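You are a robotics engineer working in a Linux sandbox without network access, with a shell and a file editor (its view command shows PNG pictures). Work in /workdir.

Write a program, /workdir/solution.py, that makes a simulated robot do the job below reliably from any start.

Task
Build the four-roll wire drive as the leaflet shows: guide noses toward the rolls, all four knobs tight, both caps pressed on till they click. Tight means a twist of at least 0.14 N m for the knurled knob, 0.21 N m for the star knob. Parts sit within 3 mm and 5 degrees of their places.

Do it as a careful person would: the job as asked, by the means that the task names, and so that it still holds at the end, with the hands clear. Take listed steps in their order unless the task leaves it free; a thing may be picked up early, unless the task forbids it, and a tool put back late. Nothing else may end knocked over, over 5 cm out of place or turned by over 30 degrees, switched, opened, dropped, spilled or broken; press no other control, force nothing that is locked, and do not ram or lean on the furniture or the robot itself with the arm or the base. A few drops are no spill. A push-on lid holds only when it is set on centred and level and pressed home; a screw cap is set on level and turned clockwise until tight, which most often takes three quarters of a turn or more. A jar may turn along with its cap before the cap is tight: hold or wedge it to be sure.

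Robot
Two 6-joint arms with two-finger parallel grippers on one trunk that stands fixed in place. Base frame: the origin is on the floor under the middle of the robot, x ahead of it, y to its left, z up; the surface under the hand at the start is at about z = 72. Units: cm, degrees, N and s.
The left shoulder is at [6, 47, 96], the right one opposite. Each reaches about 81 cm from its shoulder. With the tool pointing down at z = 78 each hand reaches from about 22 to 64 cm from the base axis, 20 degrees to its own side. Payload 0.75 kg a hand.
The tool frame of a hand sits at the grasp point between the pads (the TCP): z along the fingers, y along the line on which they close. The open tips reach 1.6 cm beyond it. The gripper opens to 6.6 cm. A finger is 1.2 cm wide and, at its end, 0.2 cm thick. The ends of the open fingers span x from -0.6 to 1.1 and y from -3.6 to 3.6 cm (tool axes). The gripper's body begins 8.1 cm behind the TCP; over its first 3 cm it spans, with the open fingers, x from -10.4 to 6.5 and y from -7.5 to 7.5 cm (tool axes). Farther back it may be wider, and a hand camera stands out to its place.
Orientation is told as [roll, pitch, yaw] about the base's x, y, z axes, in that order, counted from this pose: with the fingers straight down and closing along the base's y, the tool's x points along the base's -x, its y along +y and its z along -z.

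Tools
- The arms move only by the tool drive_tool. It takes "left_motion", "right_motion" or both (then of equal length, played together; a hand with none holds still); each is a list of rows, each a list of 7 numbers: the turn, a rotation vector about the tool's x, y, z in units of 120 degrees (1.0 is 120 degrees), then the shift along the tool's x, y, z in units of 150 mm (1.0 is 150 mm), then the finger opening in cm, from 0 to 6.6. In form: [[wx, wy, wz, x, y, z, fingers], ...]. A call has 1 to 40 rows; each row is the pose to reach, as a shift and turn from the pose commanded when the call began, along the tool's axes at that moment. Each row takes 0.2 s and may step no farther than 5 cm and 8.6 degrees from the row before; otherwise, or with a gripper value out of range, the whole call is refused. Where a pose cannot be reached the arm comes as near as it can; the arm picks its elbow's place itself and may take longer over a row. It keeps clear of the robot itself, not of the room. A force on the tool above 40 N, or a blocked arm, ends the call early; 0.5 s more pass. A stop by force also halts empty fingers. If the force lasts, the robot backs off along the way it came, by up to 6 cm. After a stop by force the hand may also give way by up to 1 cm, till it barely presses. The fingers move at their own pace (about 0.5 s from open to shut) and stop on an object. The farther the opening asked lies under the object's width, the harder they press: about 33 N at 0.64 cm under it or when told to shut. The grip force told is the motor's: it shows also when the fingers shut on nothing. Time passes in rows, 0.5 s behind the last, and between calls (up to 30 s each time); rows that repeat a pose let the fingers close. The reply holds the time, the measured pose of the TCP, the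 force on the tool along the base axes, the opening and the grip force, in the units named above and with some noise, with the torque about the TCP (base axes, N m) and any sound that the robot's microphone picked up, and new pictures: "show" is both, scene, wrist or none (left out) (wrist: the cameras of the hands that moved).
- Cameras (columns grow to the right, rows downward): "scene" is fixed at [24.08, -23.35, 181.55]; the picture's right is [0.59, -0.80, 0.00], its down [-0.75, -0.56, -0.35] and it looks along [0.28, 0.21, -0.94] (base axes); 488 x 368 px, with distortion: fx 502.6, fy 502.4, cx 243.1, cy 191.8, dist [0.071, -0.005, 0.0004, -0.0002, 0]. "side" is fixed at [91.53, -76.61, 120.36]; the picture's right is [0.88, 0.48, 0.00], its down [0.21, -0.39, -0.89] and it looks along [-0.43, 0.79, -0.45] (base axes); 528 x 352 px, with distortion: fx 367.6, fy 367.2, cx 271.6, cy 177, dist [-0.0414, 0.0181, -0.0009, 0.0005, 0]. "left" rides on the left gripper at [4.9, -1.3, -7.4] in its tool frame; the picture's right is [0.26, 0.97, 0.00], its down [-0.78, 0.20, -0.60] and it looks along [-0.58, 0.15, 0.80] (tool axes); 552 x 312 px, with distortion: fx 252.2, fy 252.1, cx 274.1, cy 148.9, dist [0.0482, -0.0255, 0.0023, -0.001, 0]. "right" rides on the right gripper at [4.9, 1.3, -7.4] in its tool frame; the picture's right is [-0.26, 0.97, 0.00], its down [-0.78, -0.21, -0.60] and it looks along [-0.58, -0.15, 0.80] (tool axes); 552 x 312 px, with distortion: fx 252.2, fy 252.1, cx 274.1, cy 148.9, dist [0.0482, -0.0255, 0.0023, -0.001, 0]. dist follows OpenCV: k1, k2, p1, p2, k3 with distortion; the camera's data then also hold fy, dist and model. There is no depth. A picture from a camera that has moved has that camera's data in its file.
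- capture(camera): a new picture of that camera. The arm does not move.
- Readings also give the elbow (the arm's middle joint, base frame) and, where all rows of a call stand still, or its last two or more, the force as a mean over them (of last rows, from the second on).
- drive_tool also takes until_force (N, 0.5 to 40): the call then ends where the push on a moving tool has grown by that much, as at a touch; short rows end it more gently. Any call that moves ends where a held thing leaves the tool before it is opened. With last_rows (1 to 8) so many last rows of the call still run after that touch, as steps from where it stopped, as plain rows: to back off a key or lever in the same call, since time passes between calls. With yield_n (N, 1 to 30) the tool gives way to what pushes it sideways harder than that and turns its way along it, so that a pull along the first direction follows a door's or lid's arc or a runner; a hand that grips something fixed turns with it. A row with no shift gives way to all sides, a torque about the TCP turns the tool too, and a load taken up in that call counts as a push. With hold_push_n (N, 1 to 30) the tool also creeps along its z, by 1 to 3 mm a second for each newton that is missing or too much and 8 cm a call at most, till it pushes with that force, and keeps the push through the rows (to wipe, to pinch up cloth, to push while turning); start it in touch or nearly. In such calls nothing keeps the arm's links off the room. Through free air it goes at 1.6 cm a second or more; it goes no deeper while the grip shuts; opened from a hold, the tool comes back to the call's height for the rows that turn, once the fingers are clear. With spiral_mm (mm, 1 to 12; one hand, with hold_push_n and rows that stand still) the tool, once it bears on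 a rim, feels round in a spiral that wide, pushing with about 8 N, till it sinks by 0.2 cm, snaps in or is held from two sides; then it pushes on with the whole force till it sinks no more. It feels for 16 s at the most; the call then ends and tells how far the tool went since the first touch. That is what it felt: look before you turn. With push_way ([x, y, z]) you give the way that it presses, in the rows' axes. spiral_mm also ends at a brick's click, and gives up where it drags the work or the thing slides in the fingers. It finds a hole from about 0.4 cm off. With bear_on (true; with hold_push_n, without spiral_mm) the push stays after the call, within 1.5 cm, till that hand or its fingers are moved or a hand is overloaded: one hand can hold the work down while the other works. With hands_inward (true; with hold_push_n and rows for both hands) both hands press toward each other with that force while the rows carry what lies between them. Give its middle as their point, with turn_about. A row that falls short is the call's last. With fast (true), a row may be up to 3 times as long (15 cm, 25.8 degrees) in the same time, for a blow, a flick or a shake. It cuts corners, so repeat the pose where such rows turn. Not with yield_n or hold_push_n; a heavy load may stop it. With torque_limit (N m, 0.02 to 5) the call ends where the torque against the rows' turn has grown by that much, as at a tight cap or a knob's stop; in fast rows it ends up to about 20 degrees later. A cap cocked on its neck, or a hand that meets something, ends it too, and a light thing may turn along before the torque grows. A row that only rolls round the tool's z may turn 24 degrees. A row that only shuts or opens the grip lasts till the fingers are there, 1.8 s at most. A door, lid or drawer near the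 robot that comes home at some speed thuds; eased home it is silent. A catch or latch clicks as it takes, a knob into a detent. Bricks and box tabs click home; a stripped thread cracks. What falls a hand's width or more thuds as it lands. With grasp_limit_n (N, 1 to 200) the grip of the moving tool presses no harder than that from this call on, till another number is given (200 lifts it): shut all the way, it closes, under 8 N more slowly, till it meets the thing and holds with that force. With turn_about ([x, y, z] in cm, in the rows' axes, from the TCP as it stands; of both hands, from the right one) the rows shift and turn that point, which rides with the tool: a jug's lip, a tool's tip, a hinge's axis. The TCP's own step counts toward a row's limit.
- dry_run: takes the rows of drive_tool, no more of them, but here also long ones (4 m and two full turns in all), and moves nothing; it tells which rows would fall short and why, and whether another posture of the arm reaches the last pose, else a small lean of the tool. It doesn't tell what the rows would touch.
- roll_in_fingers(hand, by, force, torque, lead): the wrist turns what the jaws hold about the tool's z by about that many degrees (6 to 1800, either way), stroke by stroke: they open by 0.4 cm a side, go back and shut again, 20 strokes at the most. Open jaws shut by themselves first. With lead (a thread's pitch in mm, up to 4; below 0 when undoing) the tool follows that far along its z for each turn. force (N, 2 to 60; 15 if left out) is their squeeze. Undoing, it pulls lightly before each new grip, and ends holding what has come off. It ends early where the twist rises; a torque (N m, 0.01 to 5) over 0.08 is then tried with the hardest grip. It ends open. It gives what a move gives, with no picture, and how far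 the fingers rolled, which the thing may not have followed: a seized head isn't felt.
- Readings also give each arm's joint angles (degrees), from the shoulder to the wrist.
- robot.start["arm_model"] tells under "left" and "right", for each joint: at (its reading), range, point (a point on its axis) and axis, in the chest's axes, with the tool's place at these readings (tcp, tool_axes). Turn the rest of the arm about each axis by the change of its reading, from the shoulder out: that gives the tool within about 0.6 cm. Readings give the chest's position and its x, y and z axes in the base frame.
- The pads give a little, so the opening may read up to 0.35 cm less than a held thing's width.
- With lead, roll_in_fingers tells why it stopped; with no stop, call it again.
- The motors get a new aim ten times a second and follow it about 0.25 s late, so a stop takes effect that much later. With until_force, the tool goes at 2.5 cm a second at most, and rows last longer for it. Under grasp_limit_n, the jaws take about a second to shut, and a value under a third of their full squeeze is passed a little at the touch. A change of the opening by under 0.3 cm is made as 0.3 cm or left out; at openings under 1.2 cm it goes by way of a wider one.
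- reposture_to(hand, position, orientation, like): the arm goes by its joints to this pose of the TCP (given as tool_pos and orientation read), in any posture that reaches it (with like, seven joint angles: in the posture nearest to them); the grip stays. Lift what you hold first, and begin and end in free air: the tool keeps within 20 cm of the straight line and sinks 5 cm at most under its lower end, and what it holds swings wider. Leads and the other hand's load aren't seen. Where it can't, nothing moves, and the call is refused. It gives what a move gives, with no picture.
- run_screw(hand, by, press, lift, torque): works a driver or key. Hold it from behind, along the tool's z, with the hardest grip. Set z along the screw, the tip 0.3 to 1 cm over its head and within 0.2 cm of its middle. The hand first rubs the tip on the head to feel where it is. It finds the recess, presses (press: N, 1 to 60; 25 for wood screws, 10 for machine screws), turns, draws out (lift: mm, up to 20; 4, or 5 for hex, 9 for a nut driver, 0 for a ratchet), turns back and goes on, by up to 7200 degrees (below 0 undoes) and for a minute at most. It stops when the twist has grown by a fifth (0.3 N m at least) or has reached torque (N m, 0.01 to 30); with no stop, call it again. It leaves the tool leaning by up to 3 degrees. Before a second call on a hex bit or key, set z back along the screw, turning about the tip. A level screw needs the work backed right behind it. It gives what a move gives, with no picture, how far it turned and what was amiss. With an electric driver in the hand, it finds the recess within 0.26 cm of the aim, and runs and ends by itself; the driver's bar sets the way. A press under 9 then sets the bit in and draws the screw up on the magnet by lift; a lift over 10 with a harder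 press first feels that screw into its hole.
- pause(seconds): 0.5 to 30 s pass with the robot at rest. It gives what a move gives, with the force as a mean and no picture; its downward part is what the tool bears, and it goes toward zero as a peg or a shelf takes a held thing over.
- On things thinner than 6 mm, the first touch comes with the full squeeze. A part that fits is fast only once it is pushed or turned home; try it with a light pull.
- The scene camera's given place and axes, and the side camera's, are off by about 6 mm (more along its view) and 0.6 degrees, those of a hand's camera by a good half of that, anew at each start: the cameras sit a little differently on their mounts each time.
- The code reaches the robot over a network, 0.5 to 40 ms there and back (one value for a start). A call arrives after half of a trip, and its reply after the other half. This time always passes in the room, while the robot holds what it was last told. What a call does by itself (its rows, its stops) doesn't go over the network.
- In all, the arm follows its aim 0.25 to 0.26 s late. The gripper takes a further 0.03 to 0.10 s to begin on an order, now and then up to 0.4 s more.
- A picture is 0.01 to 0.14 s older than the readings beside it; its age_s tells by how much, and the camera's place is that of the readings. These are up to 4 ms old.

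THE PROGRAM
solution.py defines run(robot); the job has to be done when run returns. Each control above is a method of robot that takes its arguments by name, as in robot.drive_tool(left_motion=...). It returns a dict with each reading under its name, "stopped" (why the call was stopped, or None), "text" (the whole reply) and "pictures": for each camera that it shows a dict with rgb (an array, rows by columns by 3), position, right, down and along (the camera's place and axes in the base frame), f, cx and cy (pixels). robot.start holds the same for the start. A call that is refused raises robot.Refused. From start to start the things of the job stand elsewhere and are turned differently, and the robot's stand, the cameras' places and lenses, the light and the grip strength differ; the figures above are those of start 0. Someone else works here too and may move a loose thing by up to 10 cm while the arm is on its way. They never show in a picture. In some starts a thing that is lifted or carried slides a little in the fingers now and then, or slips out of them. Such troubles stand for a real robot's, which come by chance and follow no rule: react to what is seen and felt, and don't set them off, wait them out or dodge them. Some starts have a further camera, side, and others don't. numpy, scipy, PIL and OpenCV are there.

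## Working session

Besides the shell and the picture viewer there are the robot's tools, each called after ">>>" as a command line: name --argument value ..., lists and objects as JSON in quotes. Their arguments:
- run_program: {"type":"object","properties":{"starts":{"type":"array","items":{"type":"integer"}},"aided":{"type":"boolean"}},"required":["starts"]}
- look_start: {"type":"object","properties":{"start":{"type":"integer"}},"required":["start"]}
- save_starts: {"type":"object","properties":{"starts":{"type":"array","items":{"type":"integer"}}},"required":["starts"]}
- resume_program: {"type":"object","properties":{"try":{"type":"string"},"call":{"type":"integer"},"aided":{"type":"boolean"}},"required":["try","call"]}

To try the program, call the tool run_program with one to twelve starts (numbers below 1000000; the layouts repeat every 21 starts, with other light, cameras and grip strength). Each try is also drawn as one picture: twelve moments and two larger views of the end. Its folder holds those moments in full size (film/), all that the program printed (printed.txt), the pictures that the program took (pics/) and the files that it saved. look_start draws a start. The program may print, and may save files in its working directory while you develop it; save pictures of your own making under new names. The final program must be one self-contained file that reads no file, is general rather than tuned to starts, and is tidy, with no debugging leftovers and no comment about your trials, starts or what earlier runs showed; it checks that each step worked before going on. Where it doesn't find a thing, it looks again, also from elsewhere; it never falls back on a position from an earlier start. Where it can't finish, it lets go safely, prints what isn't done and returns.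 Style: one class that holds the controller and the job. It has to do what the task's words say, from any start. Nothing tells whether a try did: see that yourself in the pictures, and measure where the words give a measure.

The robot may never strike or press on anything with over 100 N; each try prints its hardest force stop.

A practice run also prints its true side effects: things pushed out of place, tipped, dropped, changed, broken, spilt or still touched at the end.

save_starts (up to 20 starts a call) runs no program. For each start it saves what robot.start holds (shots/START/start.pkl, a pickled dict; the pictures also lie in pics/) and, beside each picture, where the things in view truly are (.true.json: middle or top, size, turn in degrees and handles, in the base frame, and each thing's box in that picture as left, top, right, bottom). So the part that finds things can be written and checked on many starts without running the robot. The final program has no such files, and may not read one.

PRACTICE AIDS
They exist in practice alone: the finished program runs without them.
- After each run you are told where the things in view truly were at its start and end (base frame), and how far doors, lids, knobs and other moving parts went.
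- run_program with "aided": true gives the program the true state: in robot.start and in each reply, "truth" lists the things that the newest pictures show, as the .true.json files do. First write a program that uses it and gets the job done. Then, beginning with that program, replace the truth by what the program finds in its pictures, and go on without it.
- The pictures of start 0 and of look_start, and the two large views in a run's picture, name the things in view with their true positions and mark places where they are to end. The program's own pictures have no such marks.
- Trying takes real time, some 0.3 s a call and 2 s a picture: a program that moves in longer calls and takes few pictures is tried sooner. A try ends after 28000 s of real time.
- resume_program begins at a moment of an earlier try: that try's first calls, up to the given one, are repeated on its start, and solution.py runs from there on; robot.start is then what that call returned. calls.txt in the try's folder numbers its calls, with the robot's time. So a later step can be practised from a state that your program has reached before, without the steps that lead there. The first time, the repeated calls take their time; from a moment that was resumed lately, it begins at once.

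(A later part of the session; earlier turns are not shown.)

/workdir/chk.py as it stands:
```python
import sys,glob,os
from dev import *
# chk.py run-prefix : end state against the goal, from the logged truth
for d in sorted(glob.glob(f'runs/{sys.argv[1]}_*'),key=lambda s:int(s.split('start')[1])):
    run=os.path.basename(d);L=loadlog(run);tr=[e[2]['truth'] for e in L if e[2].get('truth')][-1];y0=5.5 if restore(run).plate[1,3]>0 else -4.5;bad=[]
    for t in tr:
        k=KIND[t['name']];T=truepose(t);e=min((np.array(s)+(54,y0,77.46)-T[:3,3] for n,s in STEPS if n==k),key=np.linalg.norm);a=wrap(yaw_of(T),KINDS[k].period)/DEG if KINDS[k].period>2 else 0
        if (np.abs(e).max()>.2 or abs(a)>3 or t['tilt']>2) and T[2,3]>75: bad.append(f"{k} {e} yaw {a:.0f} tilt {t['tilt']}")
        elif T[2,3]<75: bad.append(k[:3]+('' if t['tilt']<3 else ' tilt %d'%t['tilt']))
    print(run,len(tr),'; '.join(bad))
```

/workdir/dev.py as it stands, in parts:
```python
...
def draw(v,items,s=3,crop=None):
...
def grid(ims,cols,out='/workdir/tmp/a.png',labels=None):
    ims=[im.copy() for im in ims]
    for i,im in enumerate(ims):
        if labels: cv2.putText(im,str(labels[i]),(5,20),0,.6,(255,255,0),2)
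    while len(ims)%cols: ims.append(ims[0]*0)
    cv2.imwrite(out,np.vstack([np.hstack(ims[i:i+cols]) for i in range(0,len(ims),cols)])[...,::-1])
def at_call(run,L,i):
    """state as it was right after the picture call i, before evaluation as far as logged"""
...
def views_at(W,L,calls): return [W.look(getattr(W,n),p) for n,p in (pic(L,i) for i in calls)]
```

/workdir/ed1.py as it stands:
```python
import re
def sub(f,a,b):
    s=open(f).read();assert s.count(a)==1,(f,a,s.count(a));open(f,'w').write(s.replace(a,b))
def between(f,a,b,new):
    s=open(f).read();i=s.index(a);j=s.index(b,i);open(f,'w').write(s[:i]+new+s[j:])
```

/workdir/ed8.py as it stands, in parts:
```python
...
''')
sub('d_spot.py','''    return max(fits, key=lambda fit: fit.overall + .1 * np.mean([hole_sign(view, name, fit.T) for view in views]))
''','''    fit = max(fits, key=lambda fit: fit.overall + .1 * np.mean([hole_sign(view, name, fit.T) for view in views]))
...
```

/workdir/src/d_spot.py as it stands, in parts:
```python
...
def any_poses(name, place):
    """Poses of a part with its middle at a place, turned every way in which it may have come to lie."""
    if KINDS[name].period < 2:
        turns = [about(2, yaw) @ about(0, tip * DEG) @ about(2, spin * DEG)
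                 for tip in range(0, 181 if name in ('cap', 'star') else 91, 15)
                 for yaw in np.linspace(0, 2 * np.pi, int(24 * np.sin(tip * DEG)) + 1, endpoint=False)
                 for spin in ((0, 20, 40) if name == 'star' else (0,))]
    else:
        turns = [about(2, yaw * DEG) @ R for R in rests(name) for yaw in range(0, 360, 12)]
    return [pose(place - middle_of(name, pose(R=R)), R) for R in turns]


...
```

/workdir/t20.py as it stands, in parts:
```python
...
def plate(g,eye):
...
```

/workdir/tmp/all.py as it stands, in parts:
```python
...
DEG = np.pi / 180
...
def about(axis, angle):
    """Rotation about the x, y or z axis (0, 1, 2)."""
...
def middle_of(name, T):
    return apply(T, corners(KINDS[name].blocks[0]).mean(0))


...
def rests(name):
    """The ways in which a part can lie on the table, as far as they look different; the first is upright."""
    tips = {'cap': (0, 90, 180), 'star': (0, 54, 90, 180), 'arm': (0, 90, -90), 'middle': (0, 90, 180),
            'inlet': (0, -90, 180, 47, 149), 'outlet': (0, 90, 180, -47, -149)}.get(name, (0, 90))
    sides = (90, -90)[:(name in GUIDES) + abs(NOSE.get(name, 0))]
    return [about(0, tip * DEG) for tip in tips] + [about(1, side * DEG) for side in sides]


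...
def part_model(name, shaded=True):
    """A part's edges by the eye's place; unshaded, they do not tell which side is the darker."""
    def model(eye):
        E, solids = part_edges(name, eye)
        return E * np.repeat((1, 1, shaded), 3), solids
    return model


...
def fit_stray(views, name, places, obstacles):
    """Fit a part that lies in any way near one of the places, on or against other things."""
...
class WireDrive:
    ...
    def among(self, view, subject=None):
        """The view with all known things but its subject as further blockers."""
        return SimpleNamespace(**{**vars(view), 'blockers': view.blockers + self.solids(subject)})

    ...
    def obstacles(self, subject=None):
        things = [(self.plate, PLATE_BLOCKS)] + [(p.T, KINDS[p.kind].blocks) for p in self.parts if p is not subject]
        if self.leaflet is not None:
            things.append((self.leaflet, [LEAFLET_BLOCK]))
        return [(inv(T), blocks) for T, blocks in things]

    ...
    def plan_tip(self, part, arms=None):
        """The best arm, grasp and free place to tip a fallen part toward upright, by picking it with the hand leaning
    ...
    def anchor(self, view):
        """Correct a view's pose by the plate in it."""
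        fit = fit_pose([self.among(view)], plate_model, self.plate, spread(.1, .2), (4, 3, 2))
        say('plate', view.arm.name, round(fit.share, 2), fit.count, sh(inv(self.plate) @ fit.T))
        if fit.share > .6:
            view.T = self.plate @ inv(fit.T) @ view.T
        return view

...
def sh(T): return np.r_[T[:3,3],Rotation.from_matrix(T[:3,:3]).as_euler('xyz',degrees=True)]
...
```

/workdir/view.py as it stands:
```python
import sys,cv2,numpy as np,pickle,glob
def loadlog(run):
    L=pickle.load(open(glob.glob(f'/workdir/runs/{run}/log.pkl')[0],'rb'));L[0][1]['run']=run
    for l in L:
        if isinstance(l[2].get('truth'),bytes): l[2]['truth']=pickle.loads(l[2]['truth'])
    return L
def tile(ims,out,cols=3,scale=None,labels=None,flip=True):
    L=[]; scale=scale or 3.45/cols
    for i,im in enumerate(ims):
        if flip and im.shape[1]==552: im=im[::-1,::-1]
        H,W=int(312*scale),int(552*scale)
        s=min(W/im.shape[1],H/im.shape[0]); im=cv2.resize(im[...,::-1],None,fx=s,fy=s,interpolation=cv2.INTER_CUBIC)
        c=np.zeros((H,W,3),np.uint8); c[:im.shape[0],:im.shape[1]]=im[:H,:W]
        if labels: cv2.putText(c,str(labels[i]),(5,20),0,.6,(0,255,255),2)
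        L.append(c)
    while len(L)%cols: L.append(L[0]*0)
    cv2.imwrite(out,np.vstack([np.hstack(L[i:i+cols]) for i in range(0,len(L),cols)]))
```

>>> run_program --starts '[52,53,54,55,56,57,58,59,60,61,62,63]' --aided true

```text
start 52: the program ran to its end; ended at 2725 s after 860 calls; force stops 0; side effects: none; picture: runs/031_start52/film.png
truly, at the start (base frame, cm): motor pinion middle [40.6, 8.1, 72.5], turned -126.0 degrees; inlet wire guide middle [52.9, 29.5, 73.3], turned -105.0 degrees; middle wire guide middle [59.0, 30.6, 73.3], turned -101.0 degrees; outlet wire guide middle [66.1, 29.8, 73.3], turned -105.0 degrees; drive gear middle [49.7, 12.3, 72.5], turned -93.0 degrees; drive roll middle [44.7, 19.5, 72.6], turned -75.0 degrees; pressure arm middle [49.8, -23.6, 73.5], turned -70.0 degrees; pressure roll middle [40.7, -29.0, 72.6], turned -121.0 degrees; drive gear middle [58.2, 13.0, 72.5], turned -92.0 degrees; drive roll middle [55.9, 22.1, 72.6], turned -71.0 degrees; pressure arm middle [61.5, -18.6, 73.5], turned -90.0 degrees; pressure roll middle [42.3, -14.9, 72.6], turned -99.0 degrees; knurled knob middle [66.7, 21.3, 72.7], turned -108.0 degrees; star knob middle [61.4, -27.4, 73.0], turned -68.0 degrees; axle cap middle [46.1, -31.6, 72.7], turned -84.0 degrees; knurled knob middle [46.9, 29.7, 72.7], turned -118.0 degrees
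truly, at the end (base frame, cm): motor pinion middle [50.2, -4.5, 78.0], turned 149.0 degrees; inlet wire guide middle [54.0, 2.8, 78.8], turned -90.0 degrees; middle wire guide middle [54.0, -4.5, 78.8], turned -90.0 degrees; outlet wire guide middle [54.0, -11.8, 78.8], turned -90.0 degrees; drive gear middle [52.0, -0.9, 78.0], turned -64.0 degrees; drive roll middle [52.0, -0.9, 79.1], turned -1.0 degrees; pressure arm middle [59.5, -8.1, 79.0], turned -90.0 degrees; pressure roll middle [56.0, -0.9, 79.1], turned 130.0 degrees; drive gear middle [52.0, -8.1, 78.0], turned -96.0 degrees; drive roll middle [52.0, -8.1, 79.1], turned 1.0 degrees; pressure arm middle [59.5, -0.9, 79.0], turned -91.0 degrees; pressure roll middle [56.0, -8.1, 79.1], turned -112.0 degrees; knurled knob middle [52.0, -8.1, 80.5], turned -111.0 degrees; star knob middle [62.8, -0.9, 79.5], turned -146.0 degrees; axle cap middle [56.0, -8.1, 80.5], turned -161.0 degrees; knurled knob middle [52.0, -0.9, 80.5], turned -49.0 degrees
The wire drive is built.
== mark 860 end t 2724.6

start 53: the program ran to its end; ended at 2955 s after 1048 calls; force stops 0; side effects: none; picture: runs/031_start53/film.png
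truly, at the start (base frame, cm): motor pinion middle [42.0, 12.3, 72.5], turned -91.0 degrees; inlet wire guide middle [39.6, 23.7, 73.3], turned -98.0 degrees; middle wire guide middle [48.3, 28.5, 73.3], turned -118.0 degrees; outlet wire guide middle [59.9, 27.5, 73.3], turned -88.0 degrees; drive gear middle [51.6, 10.1, 72.5], turned -90.0 degrees; drive roll middle [35.9, 15.8, 72.6], turned -94.0 degrees; pressure arm middle [39.8, -12.4, 73.5], turned -103.0 degrees; pressure roll middle [41.0, -27.0, 72.6], turned -90.0 degrees; drive gear middle [61.6, 14.3, 72.5], turned -90.0 degrees; drive roll middle [53.3, 21.3, 72.6], turned -100.0 degrees; pressure arm middle [61.4, -19.0, 73.5], turned -86.0 degrees; pressure roll middle [53.7, -25.9, 72.6], turned -89.0 degrees; knurled knob middle [62.6, 21.5, 72.7], turned -67.0 degrees; star knob middle [67.1, -24.5, 73.0], turned -71.0 degrees; axle cap middle [61.7, -33.3, 72.7], turned -70.0 degrees; knurled knob middle [61.9, 34.5, 72.7], turned -54.0 degrees
truly, at the end (base frame, cm): motor pinion middle [50.2, -4.5, 78.0], turned 30.0 degrees; inlet wire guide middle [54.0, 2.9, 78.8], turned -90.0 degrees; middle wire guide middle [54.0, -4.5, 78.8], turned -90.0 degrees; outlet wire guide middle [54.0, -11.9, 78.8], turned -90.0 degrees; drive gear middle [51.9, -0.9, 78.0], turned -79.0 degrees; drive roll middle [51.9, -0.9, 79.1], turned -14.0 degrees; pressure arm middle [59.5, -8.1, 79.0], turned -89.0 degrees; pressure roll middle [56.1, -0.9, 79.1], turned 150.0 degrees; drive gear middle [52.0, -8.1, 78.0], turned -75.0 degrees; drive roll middle [51.9, -8.1, 79.1], turned -15.0 degrees; pressure arm middle [59.5, -0.9, 79.0], turned -91.0 degrees; pressure roll middle [56.0, -8.2, 79.1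], turned 142.0 degrees; knurled knob middle [52.0, -0.9, 80.5], turned -97.0 degrees; star knob middle [62.8, -8.1, 79.5], turned -69.0 degrees; axle cap middle [56.0, -8.2, 80.5], turned -41.0 degrees; knurled knob middle [52.0, -8.1, 80.5], turned -26.0 degrees
The wire drive is built.
== mark 1048 end t 2955.0

start 54: the program ran to its end; ended at 2672 s after 830 calls; force stops 0; side effects: none; picture: runs/031_start54/film.png
truly, at the start (base frame, cm): motor pinion middle [43.7, 4.9, 72.5], turned -63.0 degrees; inlet wire guide middle [62.0, 21.8, 73.3], turned -76.0 degrees; middle wire guide middle [52.3, 32.0, 73.3], turned -99.0 degrees; outlet wire guide middle [68.3, 22.5, 73.3], turned -59.0 degrees; drive gear middle [51.1, 11.3, 72.5], turned -95.0 degrees; drive roll middle [37.3, 15.1, 72.6], turned -113.0 degrees; pressure arm middle [62.5, -17.1, 73.5], turned -89.0 degrees; pressure roll middle [48.7, -29.0, 72.6], turned -66.0 degrees; drive gear middle [64.0, 14.8, 72.5], turned -64.0 degrees; drive roll middle [48.3, 19.0, 72.6], turned -96.0 degrees; pressure arm middle [58.8, -23.1, 73.5], turned -98.0 degrees; pressure roll middle [56.0, -29.5, 72.6], turned -86.0 degrees; knurled knob middle [54.9, 16.9, 72.7], turned -101.0 degrees; star knob middle [64.6, -28.4, 73.0], turned -89.0 degrees; axle cap middle [50.1, -22.5, 72.7], turned -108.0 degrees; knurled knob middle [63.6, 36.5, 72.7], turned -74.0 degrees
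truly, at the end (base frame, cm): motor pinion middle [50.3, -4.5, 78.0], turned -90.0 degrees; inlet wire guide middle [54.0, 2.9, 78.8], turned -89.0 degrees; middle wire guide middle [54.0, -4.5, 78.8], turned -90.0 degrees; outlet wire guide middle [54.0, -11.8, 78.8], turned -90.0 degrees; drive gear middle [52.0, -8.1, 78.0], turned -72.0 degrees; drive roll middle [52.0, -8.1, 79.1], turned 13.0 degrees; pressure arm middle [59.5, -0.9, 79.0], turned -91.0 degrees; pressure roll middle [56.0, -0.8, 79.1], turned -173.0 degrees; drive gear middle [52.0, -0.9, 78.0], turned -129.0 degrees; drive roll middle [52.0, -0.9, 79.1], turned 165.0 degrees; pressure arm middle [59.5, -8.1, 79.0], turned -91.0 degrees; pressure roll middle [56.1, -8.0, 79.1], turned -98.0 degrees; knurled knob middle [52.0, -8.1, 80.5], turned -49.0 degrees; star knob middle [62.8, -0.9, 79.5], turned -141.0 degrees; axle cap middle [56.0, -0.8, 80.5], turned 164.0 degrees; knurled knob middle [52.0, -0.9, 80.5], turned -109.0 degrees
outlet guide: it is not seen between the fingers
The wire drive is built.
== mark 830 end t 2672.4

start 55: the program ran to its end; ended at 2702 s after 871 calls; force stops 0; side effects: none; picture: runs/031_start55/film.png
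truly, at the start (base frame, cm): motor pinion middle [36.5, 9.4, 72.5], turned -120.0 degrees; inlet wire guide middle [57.3, 18.7, 73.3], turned -120.0 degrees; middle wire guide middle [69.1, 26.6, 73.3], turned -83.0 degrees; outlet wire guide middle [54.5, 33.0, 73.3], turned -70.0 degrees; drive gear middle [53.1, 10.0, 72.5], turned -87.0 degrees; drive roll middle [45.5, 12.0, 72.6], turned -74.0 degrees; pressure arm middle [50.1, -26.0, 73.5], turned -81.0 degrees; pressure roll middle [39.1, -24.3, 72.6], turned -101.0 degrees; drive gear middle [62.7, 11.4, 72.5], turned -87.0 degrees; drive roll middle [45.9, 23.1, 72.6], turned -57.0 degrees; pressure arm middle [58.1, -20.1, 73.5], turned -98.0 degrees; pressure roll middle [43.2, -15.0, 72.6], turned -74.0 degrees; knurled knob middle [62.0, 20.7, 72.7], turned -96.0 degrees; star knob middle [63.0, -29.3, 73.0], turned -88.0 degrees; axle cap middle [62.9, -36.9, 72.7], turned -72.0 degrees; knurled knob middle [65.1, 37.6, 72.7], turned -109.0 degrees
truly, at the end (base frame, cm): motor pinion middle [50.2, -4.5, 78.0], turned -150.0 degrees; inlet wire guide middle [54.0, 2.8, 78.8], turned -91.0 degrees; middle wire guide middle [54.0, -4.5, 78.8], turned -90.0 degrees; outlet wire guide middle [54.0, -11.8, 78.8], turned -90.0 degrees; drive gear middle [52.0, -8.1, 78.0], turned -46.0 degrees; drive roll middle [51.9, -0.9, 79.1], turned 92.0 degrees; pressure arm middle [59.5, -8.1, 79.0], turned -89.0 degrees; pressure roll middle [56.0, -0.9, 79.1], turned -14.0 degrees; drive gear middle [52.0, -0.9, 78.0], turned -114.0 degrees; drive roll middle [52.0, -8.1, 79.1], turned 70.0 degrees; pressure arm middle [59.5, -0.9, 79.0], turned -90.0 degrees; pressure roll middle [56.0, -8.1, 79.1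], turned -78.0 degrees; knurled knob middle [52.0, -0.9, 80.5], turned -125.0 degrees; star knob middle [62.8, -8.1, 79.5], turned -67.0 degrees; axle cap middle [56.0, -8.2, 80.5], turned -42.0 degrees; knurled knob middle [52.0, -8.1, 80.5], turned -95.0 degrees
The wire drive is built.
== mark 871 end t 2701.9

start 56: the program ran to its end; ended at 2828 s after 873 calls; force stops 0; side effects: none; picture: runs/031_start56/film.png
truly, at the start (base frame, cm): motor pinion middle [39.1, 2.4, 72.5], turned -117.0 degrees; inlet wire guide middle [64.1, 29.2, 73.3], turned -101.0 degrees; middle wire guide middle [57.6, 29.5, 73.3], turned -109.0 degrees; outlet wire guide middle [73.4, 29.3, 73.3], turned -82.0 degrees; drive gear middle [47.3, 12.1, 72.5], turned -113.0 degrees; drive roll middle [45.2, 23.4, 72.6], turned -87.0 degrees; pressure arm middle [40.9, -13.2, 73.5], turned -115.0 degrees; pressure roll middle [44.5, -31.0, 72.6], turned -76.0 degrees; drive gear middle [63.7, 14.7, 72.5], turned -75.0 degrees; drive roll middle [55.9, 20.0, 72.6], turned -87.0 degrees; pressure arm middle [64.2, -17.3, 73.5], turned -90.0 degrees; pressure roll middle [53.5, -29.4, 72.6], turned -111.0 degrees; knurled knob middle [54.9, 12.1, 72.7], turned -86.0 degrees; star knob middle [71.5, -28.0, 73.0], turned -88.0 degrees; axle cap middle [45.3, -22.4, 72.7], turned -82.0 degrees; knurled knob middle [60.1, 25.2, 72.7], turned -82.0 degrees
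truly, at the end (base frame, cm): motor pinion middle [50.2, -4.5, 78.0], turned -151.0 degrees; inlet wire guide middle [54.0, 2.9, 78.8], turned -90.0 degrees; middle wire guide middle [54.0, -4.5, 78.8], turned -90.0 degrees; outlet wire guide middle [54.0, -11.8, 78.8], turned -90.0 degrees; drive gear middle [52.0, -8.1, 78.0], turned -92.0 degrees; drive roll middle [51.9, -0.9, 79.1], turned 134.0 degrees; pressure arm middle [59.5, -8.1, 79.0], turned -91.0 degrees; pressure roll middle [56.0, -8.1, 79.1], turned 7.0 degrees; drive gear middle [52.0, -0.9, 78.0], turned -152.0 degrees; drive roll middle [52.0, -8.1, 79.1], turned -12.0 degrees; pressure arm middle [59.5, -0.9, 79.0], turned -91.0 degrees; pressure roll middle [56.0, -0.9, 79.1], turned -18.0 degrees; knurled knob middle [52.0, -8.1, 80.5], turned -39.0 degrees; star knob middle [62.8, -8.1, 79.5], turned -98.0 degrees; axle cap middle [56.0, -8.0, 80.5], turned 11.0 degrees; knurled knob middle [52.0, -0.9, 80.5], turned -109.0 degrees
The wire drive is built.
== mark 873 end t 2827.7

start 57: the program ran to its end; ended at 2873 s after 976 calls; force stops 0; side effects: none; picture: runs/031_start57/film.png
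truly, at the start (base frame, cm): motor pinion middle [42.8, 14.2, 72.5], turned -55.0 degrees; inlet wire guide middle [41.6, 33.7, 73.3], turned -96.0 degrees; middle wire guide middle [49.1, 32.8, 73.3], turned -80.0 degrees; outlet wire guide middle [54.6, 42.5, 73.3], turned -95.0 degrees; drive gear middle [54.0, 19.2, 72.5], turned -79.0 degrees; drive roll middle [41.8, 26.4, 72.6], turned -68.0 degrees; pressure arm middle [48.9, -9.5, 73.5], turned -64.0 degrees; pressure roll middle [39.6, -17.5, 72.6], turned -93.0 degrees; drive gear middle [61.8, 20.1, 72.5], turned -101.0 degrees; drive roll middle [55.0, 31.1, 72.6], turned -104.0 degrees; pressure arm middle [67.8, -11.6, 73.5], turned -85.0 degrees; pressure roll middle [51.0, -19.8, 72.6], turned -92.0 degrees; knurled knob middle [62.5, 31.9, 72.7], turned -93.0 degrees; star knob middle [65.5, -18.4, 73.0], turned -76.0 degrees; axle cap middle [44.4, -22.6, 72.7], turned -70.0 degrees; knurled knob middle [49.1, 48.1, 72.7], turned -116.0 degrees
truly, at the end (base frame, cm): motor pinion middle [50.2, 5.5, 78.0], turned -27.0 degrees; inlet wire guide middle [54.0, 12.9, 78.8], turned -90.0 degrees; middle wire guide middle [54.0, 5.5, 78.8], turned -90.0 degrees; outlet wire guide middle [54.0, -1.8, 78.8], turned -89.0 degrees; drive gear middle [52.0, 9.1, 78.0], turned -76.0 degrees; drive roll middle [52.0, 1.9, 79.1], turned -2.0 degrees; pressure arm middle [59.5, 9.1, 79.0], turned -90.0 degrees; pressure roll middle [56.0, 9.1, 79.1], turned -24.0 degrees; drive gear middle [52.0, 1.9, 78.0], turned -141.0 degrees; drive roll middle [52.0, 9.1, 79.1], turned -150.0 degrees; pressure arm middle [59.5, 1.9, 79.0], turned -90.0 degrees; pressure roll middle [56.0, 1.9, 79.1], turned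 -30.0 degrees; knurled knob middle [52.0, 1.9, 80.5], turned -106.0 degrees; star knob middle [62.8, 9.1, 79.5], turned -158.0 degrees; axle cap middle [56.0, 1.9, 80.5], turned 48.0 degrees; knurled knob middle [52.0, 9.1, 80.5], turned -152.0 degrees
knurled knob: it is not seen between the fingers
knurled knob: it is not where it was seen
pressure arm: it slipped out of the fingers
The wire drive is built.
== mark 976 end t 2872.7

start 58: the program ran to its end; ended at 2816 s after 927 calls; force stops 0; side effects: none; picture: runs/031_start58/film.png
truly, at the start (base frame, cm): motor pinion middle [38.9, 7.0, 72.5], turned -121.0 degrees; inlet wire guide middle [40.1, 23.2, 73.3], turned -124.0 degrees; middle wire guide middle [53.0, 23.6, 73.3], turned -90.0 degrees; outlet wire guide middle [63.8, 26.2, 73.3], turned -122.0 degrees; drive gear middle [53.7, 15.8, 72.5], turned -97.0 degrees; drive roll middle [47.4, 9.2, 72.6], turned -72.0 degrees; pressure arm middle [47.4, -18.8, 73.5], turned -99.0 degrees; pressure roll middle [48.4, -28.0, 72.6], turned -117.0 degrees; drive gear middle [62.2, 14.9, 72.5], turned -87.0 degrees; drive roll middle [47.4, 16.1, 72.6], turned -101.0 degrees; pressure arm middle [60.8, -19.7, 73.5], turned -96.0 degrees; pressure roll middle [56.3, -29.1, 72.6], turned -103.0 degrees; knurled knob middle [65.9, 21.2, 72.7], turned -74.0 degrees; star knob middle [62.3, -28.3, 73.0], turned -103.0 degrees; axle cap middle [42.0, -36.2, 72.7], turned -60.0 degrees; knurled knob middle [48.4, 35.0, 72.7], turned -108.0 degrees
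truly, at the end (base frame, cm): motor pinion middle [50.2, -4.5, 78.0], turned -149.0 degrees; inlet wire guide middle [54.0, 2.9, 78.8], turned -90.0 degrees; middle wire guide middle [54.0, -4.5, 78.8], turned 90.0 degrees; outlet wire guide middle [54.0, -11.9, 78.8], turned -90.0 degrees; drive gear middle [52.0, -8.1, 78.0], turned -90.0 degrees; drive roll middle [52.0, -8.1, 79.1], turned 30.0 degrees; pressure arm middle [59.5, -0.9, 79.0], turned -89.0 degrees; pressure roll middle [56.0, -0.9, 79.1], turned -21.0 degrees; drive gear middle [52.0, -0.9, 78.0], turned 175.0 degrees; drive roll middle [51.9, -0.9, 79.1], turned 134.0 degrees; pressure arm middle [59.5, -8.1, 79.0], turned -90.0 degrees; pressure roll middle [56.0, -8.1, 79.1], turned -28.0 degrees; knurled knob middle [52.0, -8.1, 80.5], turned -126.0 degrees; star knob middle [62.8, -0.9, 79.5], turned -53.0 degrees; axle cap middle [56.0, -8.1, 80.5], turned -145.0 degrees; knurled knob middle [52.0, -0.9, 80.5], turned 121.0 degrees
outlet guide: it slipped out of the fingers
The wire drive is built.
== mark 927 end t 2815.8

start 59: the program ran to its end; ended at 3128 s after 1007 calls; force stops 0; side effects: none; picture: runs/031_start59/film.png
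truly, at the start (base frame, cm): motor pinion middle [44.1, 13.0, 72.5], turned -87.0 degrees; inlet wire guide middle [46.4, 18.8, 73.3], turned -88.0 degrees; middle wire guide middle [45.1, 27.4, 73.3], turned -98.0 degrees; outlet wire guide middle [61.3, 28.4, 73.3], turned -66.0 degrees; drive gear middle [43.2, 1.2, 72.5], turned -111.0 degrees; drive roll middle [41.7, 19.5, 72.6], turned -86.0 degrees; pressure arm middle [49.1, -19.7, 73.5], turned -120.0 degrees; pressure roll middle [38.9, -22.3, 72.6], turned -114.0 degrees; drive gear middle [57.0, 12.1, 72.5], turned -88.0 degrees; drive roll middle [55.3, 19.0, 72.6], turned -93.0 degrees; pressure arm middle [60.1, -18.4, 73.5], turned -87.0 degrees; pressure roll middle [56.0, -27.8, 72.6], turned -119.0 degrees; knurled knob middle [63.1, 18.8, 72.7], turned -123.0 degrees; star knob middle [64.4, -24.2, 73.0], turned -91.0 degrees; axle cap middle [47.0, -28.9, 72.7], turned -86.0 degrees; knurled knob middle [51.7, 35.1, 72.7], turned -60.0 degrees
truly, at the end (base frame, cm): motor pinion middle [50.2, -4.5, 78.0], turned 28.0 degrees; inlet wire guide middle [54.0, 2.9, 78.8], turned -90.0 degrees; middle wire guide middle [54.0, -4.5, 78.8], turned 90.0 degrees; outlet wire guide middle [54.0, -11.8, 78.8], turned -90.0 degrees; drive gear middle [52.0, -0.9, 78.0], turned 161.0 degrees; drive roll middle [52.0, -8.1, 79.1], turned 25.0 degrees; pressure arm middle [59.5, -8.0, 79.0], turned -92.0 degrees; pressure roll middle [56.0, -0.9, 79.1], turned 114.0 degrees; drive gear middle [52.0, -8.1, 78.0], turned -104.0 degrees; drive roll middle [52.0, -0.9, 79.1], turned -7.0 degrees; pressure arm middle [59.5, -0.9, 79.0], turned -90.0 degrees; pressure roll middle [56.0, -8.0, 79.1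], turned 121.0 degrees; knurled knob middle [52.0, -0.9, 80.5], turned -148.0 degrees; star knob middle [62.8, -8.1, 79.5], turned -129.0 degrees; axle cap middle [56.0, -8.0, 80.5], turned -152.0 degrees; knurled knob middle [52.0, -8.1, 80.5], turned 159.0 degrees
The wire drive is built.
== mark 1007 end t 3127.8

start 60: the program ran to its end; ended at 2743 s after 865 calls; force stops 0; side effects: none; picture: runs/031_start60/film.png
truly, at the start (base frame, cm): motor pinion middle [34.8, 2.4, 72.5], turned -94.0 degrees; inlet wire guide middle [37.6, 19.4, 73.3], turned -85.0 degrees; middle wire guide middle [51.4, 22.5, 73.3], turned -78.0 degrees; outlet wire guide middle [55.8, 22.3, 73.3], turned -124.0 degrees; drive gear middle [53.3, 15.0, 72.5], turned -82.0 degrees; drive roll middle [40.7, 11.4, 72.6], turned -108.0 degrees; pressure arm middle [36.7, -13.5, 73.5], turned -110.0 degrees; pressure roll middle [48.5, -28.7, 72.6], turned -92.0 degrees; drive gear middle [60.7, 13.4, 72.5], turned -89.0 degrees; drive roll middle [47.1, 9.2, 72.6], turned -95.0 degrees; pressure arm middle [62.1, -20.4, 73.5], turned -91.0 degrees; pressure roll middle [55.4, -29.0, 72.6], turned -82.0 degrees; knurled knob middle [61.6, 25.3, 72.7], turned -87.0 degrees; star knob middle [71.1, -19.3, 73.0], turned -117.0 degrees; axle cap middle [44.7, -35.2, 72.7], turned -119.0 degrees; knurled knob middle [57.3, 32.2, 72.7], turned -73.0 degrees
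truly, at the end (base frame, cm): motor pinion middle [50.2, -4.5, 78.0], turned -149.0 degrees; inlet wire guide middle [54.0, 2.9, 78.8], turned -90.0 degrees; middle wire guide middle [54.0, -4.4, 78.8], turned 90.0 degrees; outlet wire guide middle [54.0, -11.8, 78.8], turned -90.0 degrees; drive gear middle [52.0, -8.1, 78.0], turned -63.0 degrees; drive roll middle [52.0, -0.9, 79.1], turned 42.0 degrees; pressure arm middle [59.5, -8.1, 79.0], turned -90.0 degrees; pressure roll middle [56.0, -8.1, 79.1], turned -12.0 degrees; drive gear middle [52.0, -0.9, 78.0], turned -153.0 degrees; drive roll middle [52.0, -8.1, 79.1], turned -21.0 degrees; pressure arm middle [59.5, -0.9, 79.0], turned -90.0 degrees; pressure roll middle [56.0, -0.9, 79.1], turned 16.0 degrees; knurled knob middle [52.0, -0.9, 80.5], turned -119.0 degrees; star knob middle [62.8, -8.1, 79.5], turned -146.0 degrees; axle cap middle [56.0, -8.1, 80.5], turned 153.0 degrees; knurled knob middle [52.0, -8.1, 80.5], turned 167.0 degrees
outlet guide: it slipped out of the fingers
drive gear: it is not where it was seen
The wire drive is built.
== mark 865 end t 2742.7

start 61: the program ran to its end; ended at 856 s after 202 calls; force stops 0; side effects: none; picture: runs/031_start61/film.png
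truly, at the start (base frame, cm): motor pinion middle [42.2, 9.0, 72.5], turned -81.0 degrees; inlet wire guide middle [44.1, 19.9, 73.3], turned -107.0 degrees; middle wire guide middle [59.1, 32.2, 73.3], turned -112.0 degrees; outlet wire guide middle [68.5, 17.8, 73.3], turned -73.0 degrees; drive gear middle [50.9, 14.1, 72.5], turned -104.0 degrees; drive roll middle [35.3, 7.9, 72.6], turned -125.0 degrees; pressure arm middle [44.6, -19.0, 73.5], turned -81.0 degrees; pressure roll middle [40.1, -26.0, 72.6], turned -64.0 degrees; drive gear middle [62.1, 12.4, 72.5], turned -85.0 degrees; drive roll middle [56.7, 21.7, 72.6], turned -88.0 degrees; pressure arm middle [59.3, -20.3, 73.5], turned -82.0 degrees; pressure roll middle [48.8, -27.6, 72.6], turned -99.0 degrees; knurled knob middle [63.9, 18.2, 72.7], turned -72.0 degrees; star knob middle [55.0, -26.6, 73.0], turned -90.0 degrees; axle cap middle [47.3, -36.7, 72.7], turned -108.0 degrees; knurled knob middle [62.3, 25.3, 72.7], turned -97.0 degrees
truly, at the end (base frame, cm): motor pinion middle [42.2, 9.0, 72.5], turned -81.0 degrees; inlet wire guide middle [54.0, 2.9, 78.8], turned -90.0 degrees; middle wire guide middle [52.0, -4.4, 78.7], turned 90.0 degrees; outlet wire guide middle [68.5, 17.8, 73.3], turned -73.0 degrees; drive gear middle [50.9, 14.1, 72.5], turned -104.0 degrees; drive roll middle [35.3, 7.9, 72.6], turned -125.0 degrees; pressure arm middle [44.6, -19.0, 73.5], turned -81.0 degrees; pressure roll middle [40.1, -26.0, 72.6], turned -64.0 degrees; drive gear middle [62.1, 12.4, 72.5], turned -85.0 degrees; drive roll middle [56.7, 21.7, 72.6], turned -88.0 degrees; pressure arm middle [59.3, -20.3, 73.5], turned -82.0 degrees; pressure roll middle [48.8, -27.6, 72.6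], turned -99.0 degrees; knurled knob middle [63.9, 18.2, 72.7], turned -72.0 degrees; star knob middle [55.0, -26.6, 73.0], turned -90.0 degrees; axle cap middle [47.3, -36.7, 72.7], turned -108.0 degrees; knurled knob middle [62.3, 25.3, 72.7], turned -97.0 degrees
middle guide: it slipped out of the fingers
middle guide: it is nowhere to be seen
middle guide: it is nowhere to be seen
middle guide: it is nowhere to be seen
Not done: middle guide, outlet guide, motor pinion, drive gear, drive gear, drive roll, drive roll, knurled knob, knurled knob, pressure arm, pressure arm, star knob, star knob, pressure roll, pressure roll, axle cap, axle cap
== mark 202 end t 855.8

start 62: the program ran to its end; ended at 2935 s after 925 calls; force stops 0; side effects: none; picture: runs/031_start62/film.png
truly, at the start (base frame, cm): motor pinion middle [34.1, 4.6, 72.5], turned -86.0 degrees; inlet wire guide middle [43.8, 25.4, 73.3], turned -78.0 degrees; middle wire guide middle [51.3, 28.3, 73.3], turned -53.0 degrees; outlet wire guide middle [54.5, 19.3, 73.3], turned -57.0 degrees; drive gear middle [43.8, 9.2, 72.5], turned -93.0 degrees; drive roll middle [36.1, 10.6, 72.6], turned -82.0 degrees; pressure arm middle [49.4, -18.9, 73.5], turned -94.0 degrees; pressure roll middle [36.7, -24.0, 72.6], turned -65.0 degrees; drive gear middle [55.5, 11.1, 72.5], turned -126.0 degrees; drive roll middle [47.5, 18.4, 72.6], turned -56.0 degrees; pressure arm middle [69.3, -19.8, 73.5], turned -84.0 degrees; pressure roll middle [53.3, -28.6, 72.6], turned -63.0 degrees; knurled knob middle [59.3, 21.6, 72.7], turned -71.0 degrees; star knob middle [68.7, -29.8, 73.0], turned -64.0 degrees; axle cap middle [59.0, -28.2, 72.7], turned -125.0 degrees; knurled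 knob middle [55.4, 32.7, 72.7], turned -103.0 degrees
truly, at the end (base frame, cm): motor pinion middle [50.3, -4.5, 78.0], turned -150.0 degrees; inlet wire guide middle [54.0, 2.9, 78.8], turned -90.0 degrees; middle wire guide middle [54.0, -4.5, 78.8], turned -90.0 degrees; outlet wire guide middle [54.0, -11.9, 78.8], turned -90.0 degrees; drive gear middle [52.0, -0.9, 78.0], turned -37.0 degrees; drive roll middle [52.0, -0.9, 79.1], turned -57.0 degrees; pressure arm middle [59.5, -0.9, 79.0], turned -89.0 degrees; pressure roll middle [56.0, -8.1, 79.1], turned 149.0 degrees; drive gear middle [52.0, -8.1, 78.0], turned -120.0 degrees; drive roll middle [52.0, -8.1, 79.1], turned -65.0 degrees; pressure arm middle [59.5, -8.1, 79.0], turned -89.0 degrees; pressure roll middle [56.0, -0.9, 79.1], turned -168.0 degrees; knurled knob middle [52.0, -0.9, 80.5], turned -83.0 degrees; star knob middle [62.8, -0.9, 79.5], turned -109.0 degrees; axle cap middle [56.0, -8.2, 80.5], turned -99.0 degrees; knurled knob middle [52.0, -8.1, 80.5], turned -58.0 degrees
drive gear: it is not seen between the fingers
drive gear: it is not where it was seen
pressure arm: it slipped out of the fingers
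The wire drive is built.
== mark 925 end t 2934.9

start 63: the program ran to its end; ended at 2569 s after 833 calls; force stops 0; side effects: none; picture: runs/031_start63/film.png
truly, at the start (base frame, cm): motor pinion middle [39.8, 3.7, 72.5], turned -59.0 degrees; inlet wire guide middle [39.7, 26.4, 73.3], turned -64.0 degrees; middle wire guide middle [49.6, 26.6, 73.3], turned -71.0 degrees; outlet wire guide middle [58.3, 22.8, 73.3], turned -75.0 degrees; drive gear middle [54.9, 12.2, 72.5], turned -112.0 degrees; drive roll middle [45.6, 18.9, 72.6], turned -103.0 degrees; pressure arm middle [37.0, -8.6, 73.5], turned -90.0 degrees; pressure roll middle [37.9, -18.0, 72.6], turned -85.0 degrees; drive gear middle [63.5, 14.6, 72.5], turned -85.0 degrees; drive roll middle [69.0, 21.9, 72.6], turned -77.0 degrees; pressure arm middle [50.6, -20.1, 73.5], turned -81.0 degrees; pressure roll middle [56.1, -28.7, 72.6], turned -97.0 degrees; knurled knob middle [52.4, 22.1, 72.7], turned -87.0 degrees; star knob middle [62.7, -22.3, 73.0], turned -113.0 degrees; axle cap middle [51.3, -34.3, 72.7], turned -69.0 degrees; knurled knob middle [48.2, 38.4, 72.7], turned -73.0 degrees
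truly, at the end (base frame, cm): motor pinion middle [50.2, -4.5, 78.0], turned -90.0 degrees; inlet wire guide middle [54.0, 2.8, 78.8], turned -90.0 degrees; middle wire guide middle [54.0, -4.5, 78.8], turned 90.0 degrees; outlet wire guide middle [54.0, -11.8, 78.8], turned -90.0 degrees; drive gear middle [52.0, -8.1, 78.0], turned -92.0 degrees; drive roll middle [52.0, -0.9, 79.1], turned 21.0 degrees; pressure arm middle [59.5, -8.1, 79.0], turned -91.0 degrees; pressure roll middle [56.0, -0.9, 79.1], turned -1.0 degrees; drive gear middle [52.0, -0.9, 78.0], turned -122.0 degrees; drive roll middle [52.0, -8.1, 79.1], turned -51.0 degrees; pressure arm middle [59.5, -0.9, 79.0], turned -90.0 degrees; pressure roll middle [56.0, -8.0, 79.1], turned -103.0 degrees; knurled knob middle [52.0, -0.9, 80.5], turned -8.0 degrees; star knob middle [62.8, -8.1, 79.5], turned -101.0 degrees; axle cap middle [56.0, -8.0, 80.5], turned -38.0 degrees; knurled knob middle [52.0, -8.1, 80.5], turned -15.0 degrees
The wire drive is built.
== mark 833 end t 2569.4
```

```bash
cd /workdir && python chk.py 031 && grep -n "SETBACK" -B8 -A4 runs/031_start61/say.txt | cut -c1-230 | head -40; grep -n "stray" runs/031_start61/say.txt | cut -c1-200; grep -n capture runs/031_start61/calls.txt | head -20; ls runs/031_start61/my | grep scene
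```

```text
031_start52 16 
031_start53 16 
031_start54 16 
031_start55 16 
031_start56 16 
031_start57 16 
031_start58 16 
031_start59 16 arm [ 0.01 -0.22 -0.04] yaw -2 tilt 0
031_start60 16 
031_start61 16 pin; middle [ 2.00 -0.10 -0.04] yaw 0 tilt 57; out; gea; dri; arm; pre; gea; dri; arm; pre; knu; sta; cap; knu
031_start62 16 
031_start63 16 
53-[59 183s] first 0.88 40 0.66 [-0.12  0.11  0.07  0.00  0.00  0.14]
54-[59 183s] plan middle right   1.03 1.03
55-[60 185s] second 0.79 88 [ 0.03  0.07 -0.15  0.00  0.00  0.07]
56-[61 187s]    hover [-0.09  0.03  0.16]
57-[62 189s] down miss [-0.32 -0.23 -0.42]
58-[63 190s] width 1.08 32.6 [-0.35 -0.13 -0.42]
59-[63 190s] seat merit 0.99
60-[64 190s] STOPPED stopped in row 22 (right hand): the held thing left the tool; the commanded pose is now the measured one []
61:[64 195s] SETBACK middle it slipped out of the fingers
62-[69 208s] plate left 0.95 180 [-0.01 -0.03  0.04 -0.01 -0.02 -0.10]
63-[70 211s] plate left 0.89 194 [-0.02  0.01  0.00  0.05  0.01  0.13]
64-[71 215s] plate left 0.91 183 [-0.01  0.00  0.05 -0.04  0.09  0.06]
65-[73 225s] plate right 0.91 188 [ 0.04  0.01 -0.00  0.07  0.11  0.01]
--
89-[101 333s] survey left [41.13 25.25 92.67] 17 []
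90-[102 336s] survey left [55.80 41.31 90.76] 17 []
91-[103 340s] survey left [30.69 32.74 92.67] 17 []
92-[105 345s] survey right [ 25.58 -16.66  91.23] 17 []
93-[107 354s] plate left 0.0 0 [0.00 0.00 0.00 0.00 0.00 0.00]
94-[108 357s] plate left 0.0 0 [0.00 0.00 0.00 0.00 0.00 0.00]
95-[109 360s] plate left 0.0 0 [0.00 0.00 0.00 0.00 0.00 0.00]
96-[109 360s] stray middle 0.21 [59.90 29.27 76.70] [-0.07 -0.01  1.00] []
97:[109 360s] SETBACK middle it is nowhere to be seen
98-[114 376s] plate left 0.95 171 [-0.04 -0.07  0.05 -0.04 -0.04 -0.12]
99-[115 379s] plate left 0.89 194 [-0.02 -0.00  0.01  0.03 -0.04 -0.02]
100-[116 382s] plate left 0.91 184 [-0.01  0.01  0.04  0.06  0.04  0.10]
101-[118 392s] plate right 0.86 187 [ 0.01 -0.01  0.00  0.09  0.15  0.00]
--
125-[146 563s] survey left [55.80 41.31 90.76] 17 [6.22 5.76 5.50 5.24 4.82 4.54 4.38 4.00 3.61 3.33 3.22 3.13 3.04 2.72 1.76 1.44]
126-[148 572s] survey right [ 25.58 -16.66  91.23] 17 [6.22 5.76 5.50 5.46 5.24 4.90 4.86 4.22 4.00 3.61 3.57 3.13 3.04 2.72 1.76 1.60]
127-[149 579s] survey right [ 50.25 -41.55  93.26] 17 [6.22 5.76 5.50 5.46 5.43 5.24 4.90 4.77 4.22 3.61 3.57 3.13 3.04 2.72 2.10 1.60]
128-[150 585s] survey right [ 26.77 -28.52  91.23] 17 [6.22 6.05 5.94 5.76 5.58 5.52 5.50 4.99 4.77 3.85 3.61 3.13 3.04 2.72 2.10 1.77]
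129-[152 596s] plate left 0.0 0 [0.00 0.00 0.00 0.00 0.00 0.00]
130-[153 600s] plate left 0.0 0 [0.00 0.00 0.00 0.00 0.00 0.00]
131-[154 603s] plate left 0.0 0 [0.00 0.00 0.00 0.00 0.00 0.00]
132-[154 603s] stray middle 0.24 [60.57 28.45 76.27] [-0.04 -0.19 -0.98] []
133:[154 603s] SETBACK middle it is nowhere to be seen
134-[159 618s] plate left 0.93 171 [-0.02 -0.00  0.05 -0.03 -0.03 -0.11]
135-[160 622s] plate left 0.89 193 [-0.02  0.01  0.02  0.06 -0.02  0.01]
136-[161 625s] plate left 0.92 184 [ 0.00 -0.01  0.04  0.04  0.02  0.06]
68:[75 231s] stray middle 0.57 [51.73 -4.67 78.40] [0.05 0.01 1.00] [([52.0, -4.4, 78.7], 57)]
96:[109 360s] stray middle 0.21 [59.90 29.27 76.70] [-0.07 -0.01  1.00] []
104:[120 398s] stray middle 0.51 [51.84 -4.62 78.38] [-0.12 -0.99  0.06] [([52.0, -4.4, 78.7], 57)]
132:[154 603s] stray middle 0.24 [60.57 28.45 76.27] [-0.04 -0.19 -0.98] []
140:[165 642s] stray middle 0.51 [51.76 -4.58 78.32] [-0.05 -1.00 -0.04] [([52.0, -4.4, 78.7], 57)]
168:[199 845s] stray middle 0.17 [60.51 28.84 74.77] [ 0.03 -0.04  1.00] []
3:3 7.3 s capture
18:18 69.2 s capture
30:30 108.9 s capture
38:38 118.7 s capture
39:39 118.7 s capture
42:42 130.3 s capture
68:68 203.2 s capture
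113:113 370.6 s capture
158:158 613.5 s capture
003_scene.png
018_scene.png
042_scene.png
068_scene.png
113_scene.png
158_scene.png
```

```bash
cd /workdir && cat > t100.py <<'E'
from dev import *
import dev,time
dev.say=lambda *a:None
def case(run,c,n=6):
    L=loadlog(run)
    calls=[i for i in range(c-9,c+1) if any(k in('left','right') for k in (L[i][2].get('pictures') or {}))][-n:]
    W=at_call(run,L,c);views=[]
    for i in calls:
        Wi=at_call(run,L,i);views+= [Wi.anchor(v) for v in views_at(Wi,L,[i])]
    return W,[W.among(v,SimpleNamespace()) for v in views],L
if __name__=='__main__':
    W,vs,L=case('031_start61',75);print(W.plate[:3,3],[t for t in L[75][2]['truth'] if 'middle' in t['name']])
    f=fit_stray(vs,'middle',[np.array([51.8,-4.5,78.5])],W.obstacles());print(f.overall,sh(f.T))
    grid([draw(v,[(part_model('middle'),f.T,(255,0,255))],3,(np.array([51.8,-4.5,78.5]),170)) for v in vs],3)
E
python t100.py
```

```text
[53.99 -4.68 77.42] [{'name': 'middle wire guide', 'centre': [52.0, -4.4, 78.7], 'size': [2.2, 1.2, 2.6], 'yaw': 90.0, 'tilt': 57, 'foot_top_z': [77.5, 79.9]}]
0.5856573705179283 [51.65 -4.69 77.10 -0.70  3.31 -0.31]
```

View /workdir/tmp/a.png

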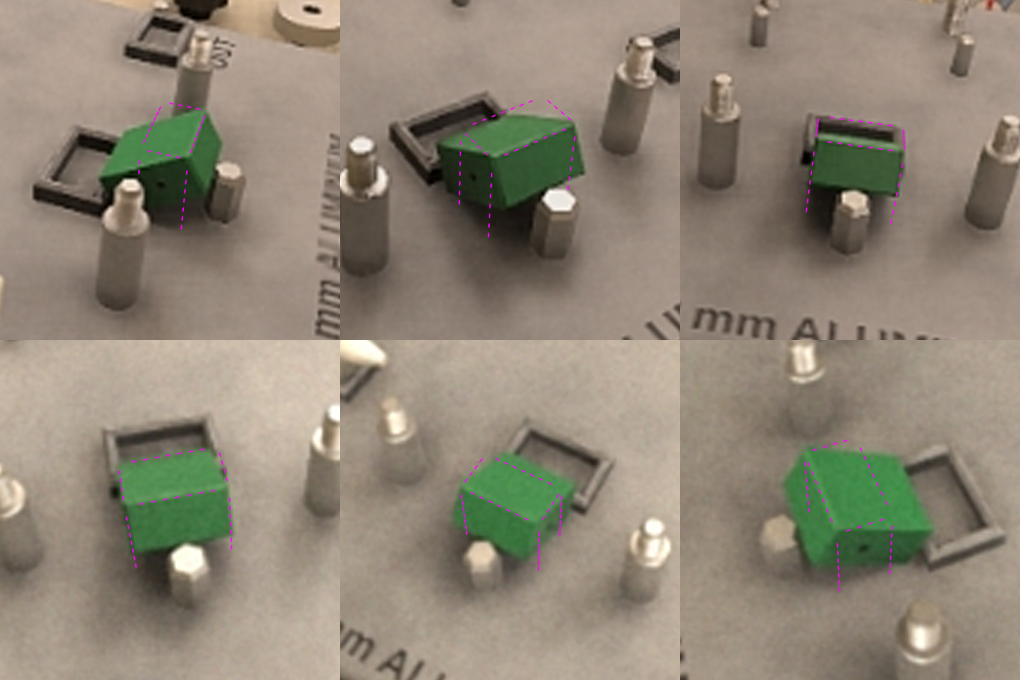

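```bash
cd /workdir && cat > ed92.py <<'E'
from ed1 import *
sub('d_spot.py','''        turns = [about(2, yaw * DEG) @ R for R in rests(name) for yaw in range(0, 360, 12)]
''','''        leaning = [R for tip in np.arange(0, 360, 30) if tip % 90
                   for R in (about(0, tip * DEG), about(1, tip * DEG), about(0, 90 * DEG) @ about(2, tip * DEG))]
        turns = [about(2, yaw * DEG) @ R for R in rests(name) + leaning for yaw in range(0, 360, 12)]
''')
E
cd src && PYTHONPATH=.. python ../ed92.py && cd .. && cat > t101.py <<'E'
from t100 import *
for c in (75,120):
    W,vs,L=case('031_start61',c);t=time.time()
    f=fit_stray(vs,'middle',[np.array([51.8,-4.5,78.5])],W.obstacles());print(time.time()-t,f.overall,sh(f.T),middle_of('middle',f.T))
    part=SimpleNamespace(kind='middle',T=f.T,placed=False);p=W.plan_tip(part);print(p.merit,p.arm.name,p.width,sh(p.pick),sh(p.goal))
grid([draw(v,[(part_model('middle'),f.T,(255,0,255))],3,(np.array([51.8,-4.5,78.5]),170)) for v in vs],3)
E
python t101.py
```

```text
30.07113480567932 0.8322147651006712 [ 53.05  -4.63  77.92  -0.57  58.60 179.50] [51.94 -4.63 78.60]
0.949905148804428 right 2.2 [  51.73   -4.63   80.10 -180.00   20.00  179.99] [  31.00  -20.00   72.02   -0.15   -1.40 -133.07]
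22.96908473968506 0.8127090301003345 [ 53.05  -4.63  77.92  -0.85  58.57 179.14] [51.94 -4.63 78.60]
0.9490026054255083 right 2.2 [  51.73   -4.63   80.09 -180.00   20.00  179.86] [ 31.00 -20.00  72.02  -0.22  -1.43 166.80]
```

```bash
cd /workdir && cat t85.py; python t85.py 031 | cut -c1-200 | head -60
```

```text
import sys,re,glob
for f in sorted(glob.glob(f'runs/{sys.argv[1]}_*/say.txt'),key=lambda s:int(s.split('start')[1].split('/')[0])):
    out=[];n=0;tw=[];rounds=0;prev=''
    for l in open(f):
        if ' strokes ' in l: n=0;tw=[];rounds=0;half=float(l.split()[-1])
        if ' stroke ' in l: n+=1;turns=re.search(r'turns (\S+)',l)[1]
        if ' nip ' in l:
            if ' nip ' not in prev: rounds+=1;tw=[]
            tw.append(re.search(r'twist (\S+) idle (\S+)',l).groups())
        if 'DONE knurl' in l or 'DONE star' in l: out.append(f"{l.split()[3][0]} h{half:.0f} n{n} t{turns} r{rounds} [{','.join(t[0][1:] for t in tw[-3:])}] i{tw[-1][1]}")
        prev=l
    print(f.split('/')[1][4:],' | '.join(out))
start52 k h55 n19 t5.84 r1 [.15,.28,.30] i0.10 | k h55 n20 t5.85 r1 [0.38,.26,.23] i0.06 | s h16 n70 t6.22 r1 [.13,.33,.33] i0.10 | s h42 n26 t5.94 r1 [.19,.28,.39] i0.12
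start53 k h54 n20 t5.99 r1 [.20,.26,.27] i0.10 | k h55 n20 t5.88 r1 [.18,.24,.29] i0.06 | s h10 n110 t6.19 r2 [.11,.42,.26] i0.08 | s h38 n31 t6.18 r4 [.28,.32,.30] i0.13
start54 k h54 n20 t5.92 r1 [.17,.26,.32] i0.08 | k h55 n20 t5.88 r1 [0.36,.30,.31] i0.05 | s h16 n66 t5.92 r1 [.23,.23,.40] i0.09 | s h42 n26 t5.93 r1 [.24,.18,.47] i0.12
start55 k h55 n20 t5.89 r1 [.19,.29,.27] i0.10 | k h55 n20 t5.89 r1 [.20,.25,.34] i0.05 | s h18 n59 t5.99 r1 [.15,.25,.47] i0.09 | s h42 n26 t5.90 r2 [.11,.25,.24] i0.10
start56 k h55 n19 t5.82 r1 [0.24,.20,.29] i0.11 | k h55 n20 t5.88 r1 [0.29,.24,.28] i0.05 | s h16 n67 t5.99 r1 [.17,.42,.21] i0.08 | s h42 n26 t5.93 r1 [.18,.19,.52] i0.12
start57 k h55 n20 t5.89 r1 [0.15,.30,.22] i0.05 | k h55 n20 t5.93 r1 [0.31,.15,.36] i0.08 | s h42 n26 t5.96 r1 [.20,.38,.25] i0.13 | s h14 n76 t5.90 r2 [.24,.23,.46] i0.07
start58 k h54 n20 t5.84 r1 [.14,.24,.29] i0.10 | k h55 n19 t5.80 r1 [.20,.23,.25] i0.05 | s h14 n76 t5.89 r1 [0.14,.23,.41] i0.09 | s h38 n29 t5.95 r1 [.26,.25,.44] i0.11
start59 k h54 n20 t5.76 r1 [.14,.21,.30] i0.13 | k h55 n20 t5.92 r1 [0.32,.21,.34] i0.05 | s h10 n109 t6.08 r3 [0.09,.36,.28] i0.08 | s h38 n28 t5.89 r1 [.30,.26,.37] i0.13
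start60 k h55 n20 t5.88 r1 [.26,.22,.32] i0.10 | k h55 n20 t5.87 r1 [0.26,.22,.28] i0.04 | s h18 n59 t5.96 r1 [.10,.36,.27] i0.08 | s h42 n25 t5.83 r1 [.30,.19,.44] i0.11
start61 
start62 k h55 n20 t5.91 r1 [.19,.26,.28] i0.10 | k h55 n19 t5.83 r1 [.18,.23,.26] i0.04 | s h16 n69 t6.01 r3 [0.19,.43,.57] i0.08 | s h42 n26 t5.93 r1 [.12,.39,.24] i0.12
start63 k h55 n19 t5.83 r1 [.17,.24,.26] i0.12 | k h55 n20 t5.91 r1 [0.03,.20,.34] i0.06 | s h16 n65 t5.83 r1 [.20,.25,.55] i0.09 | s h42 n26 t5.91 r1 [.27,.27,.36] i0.13
```

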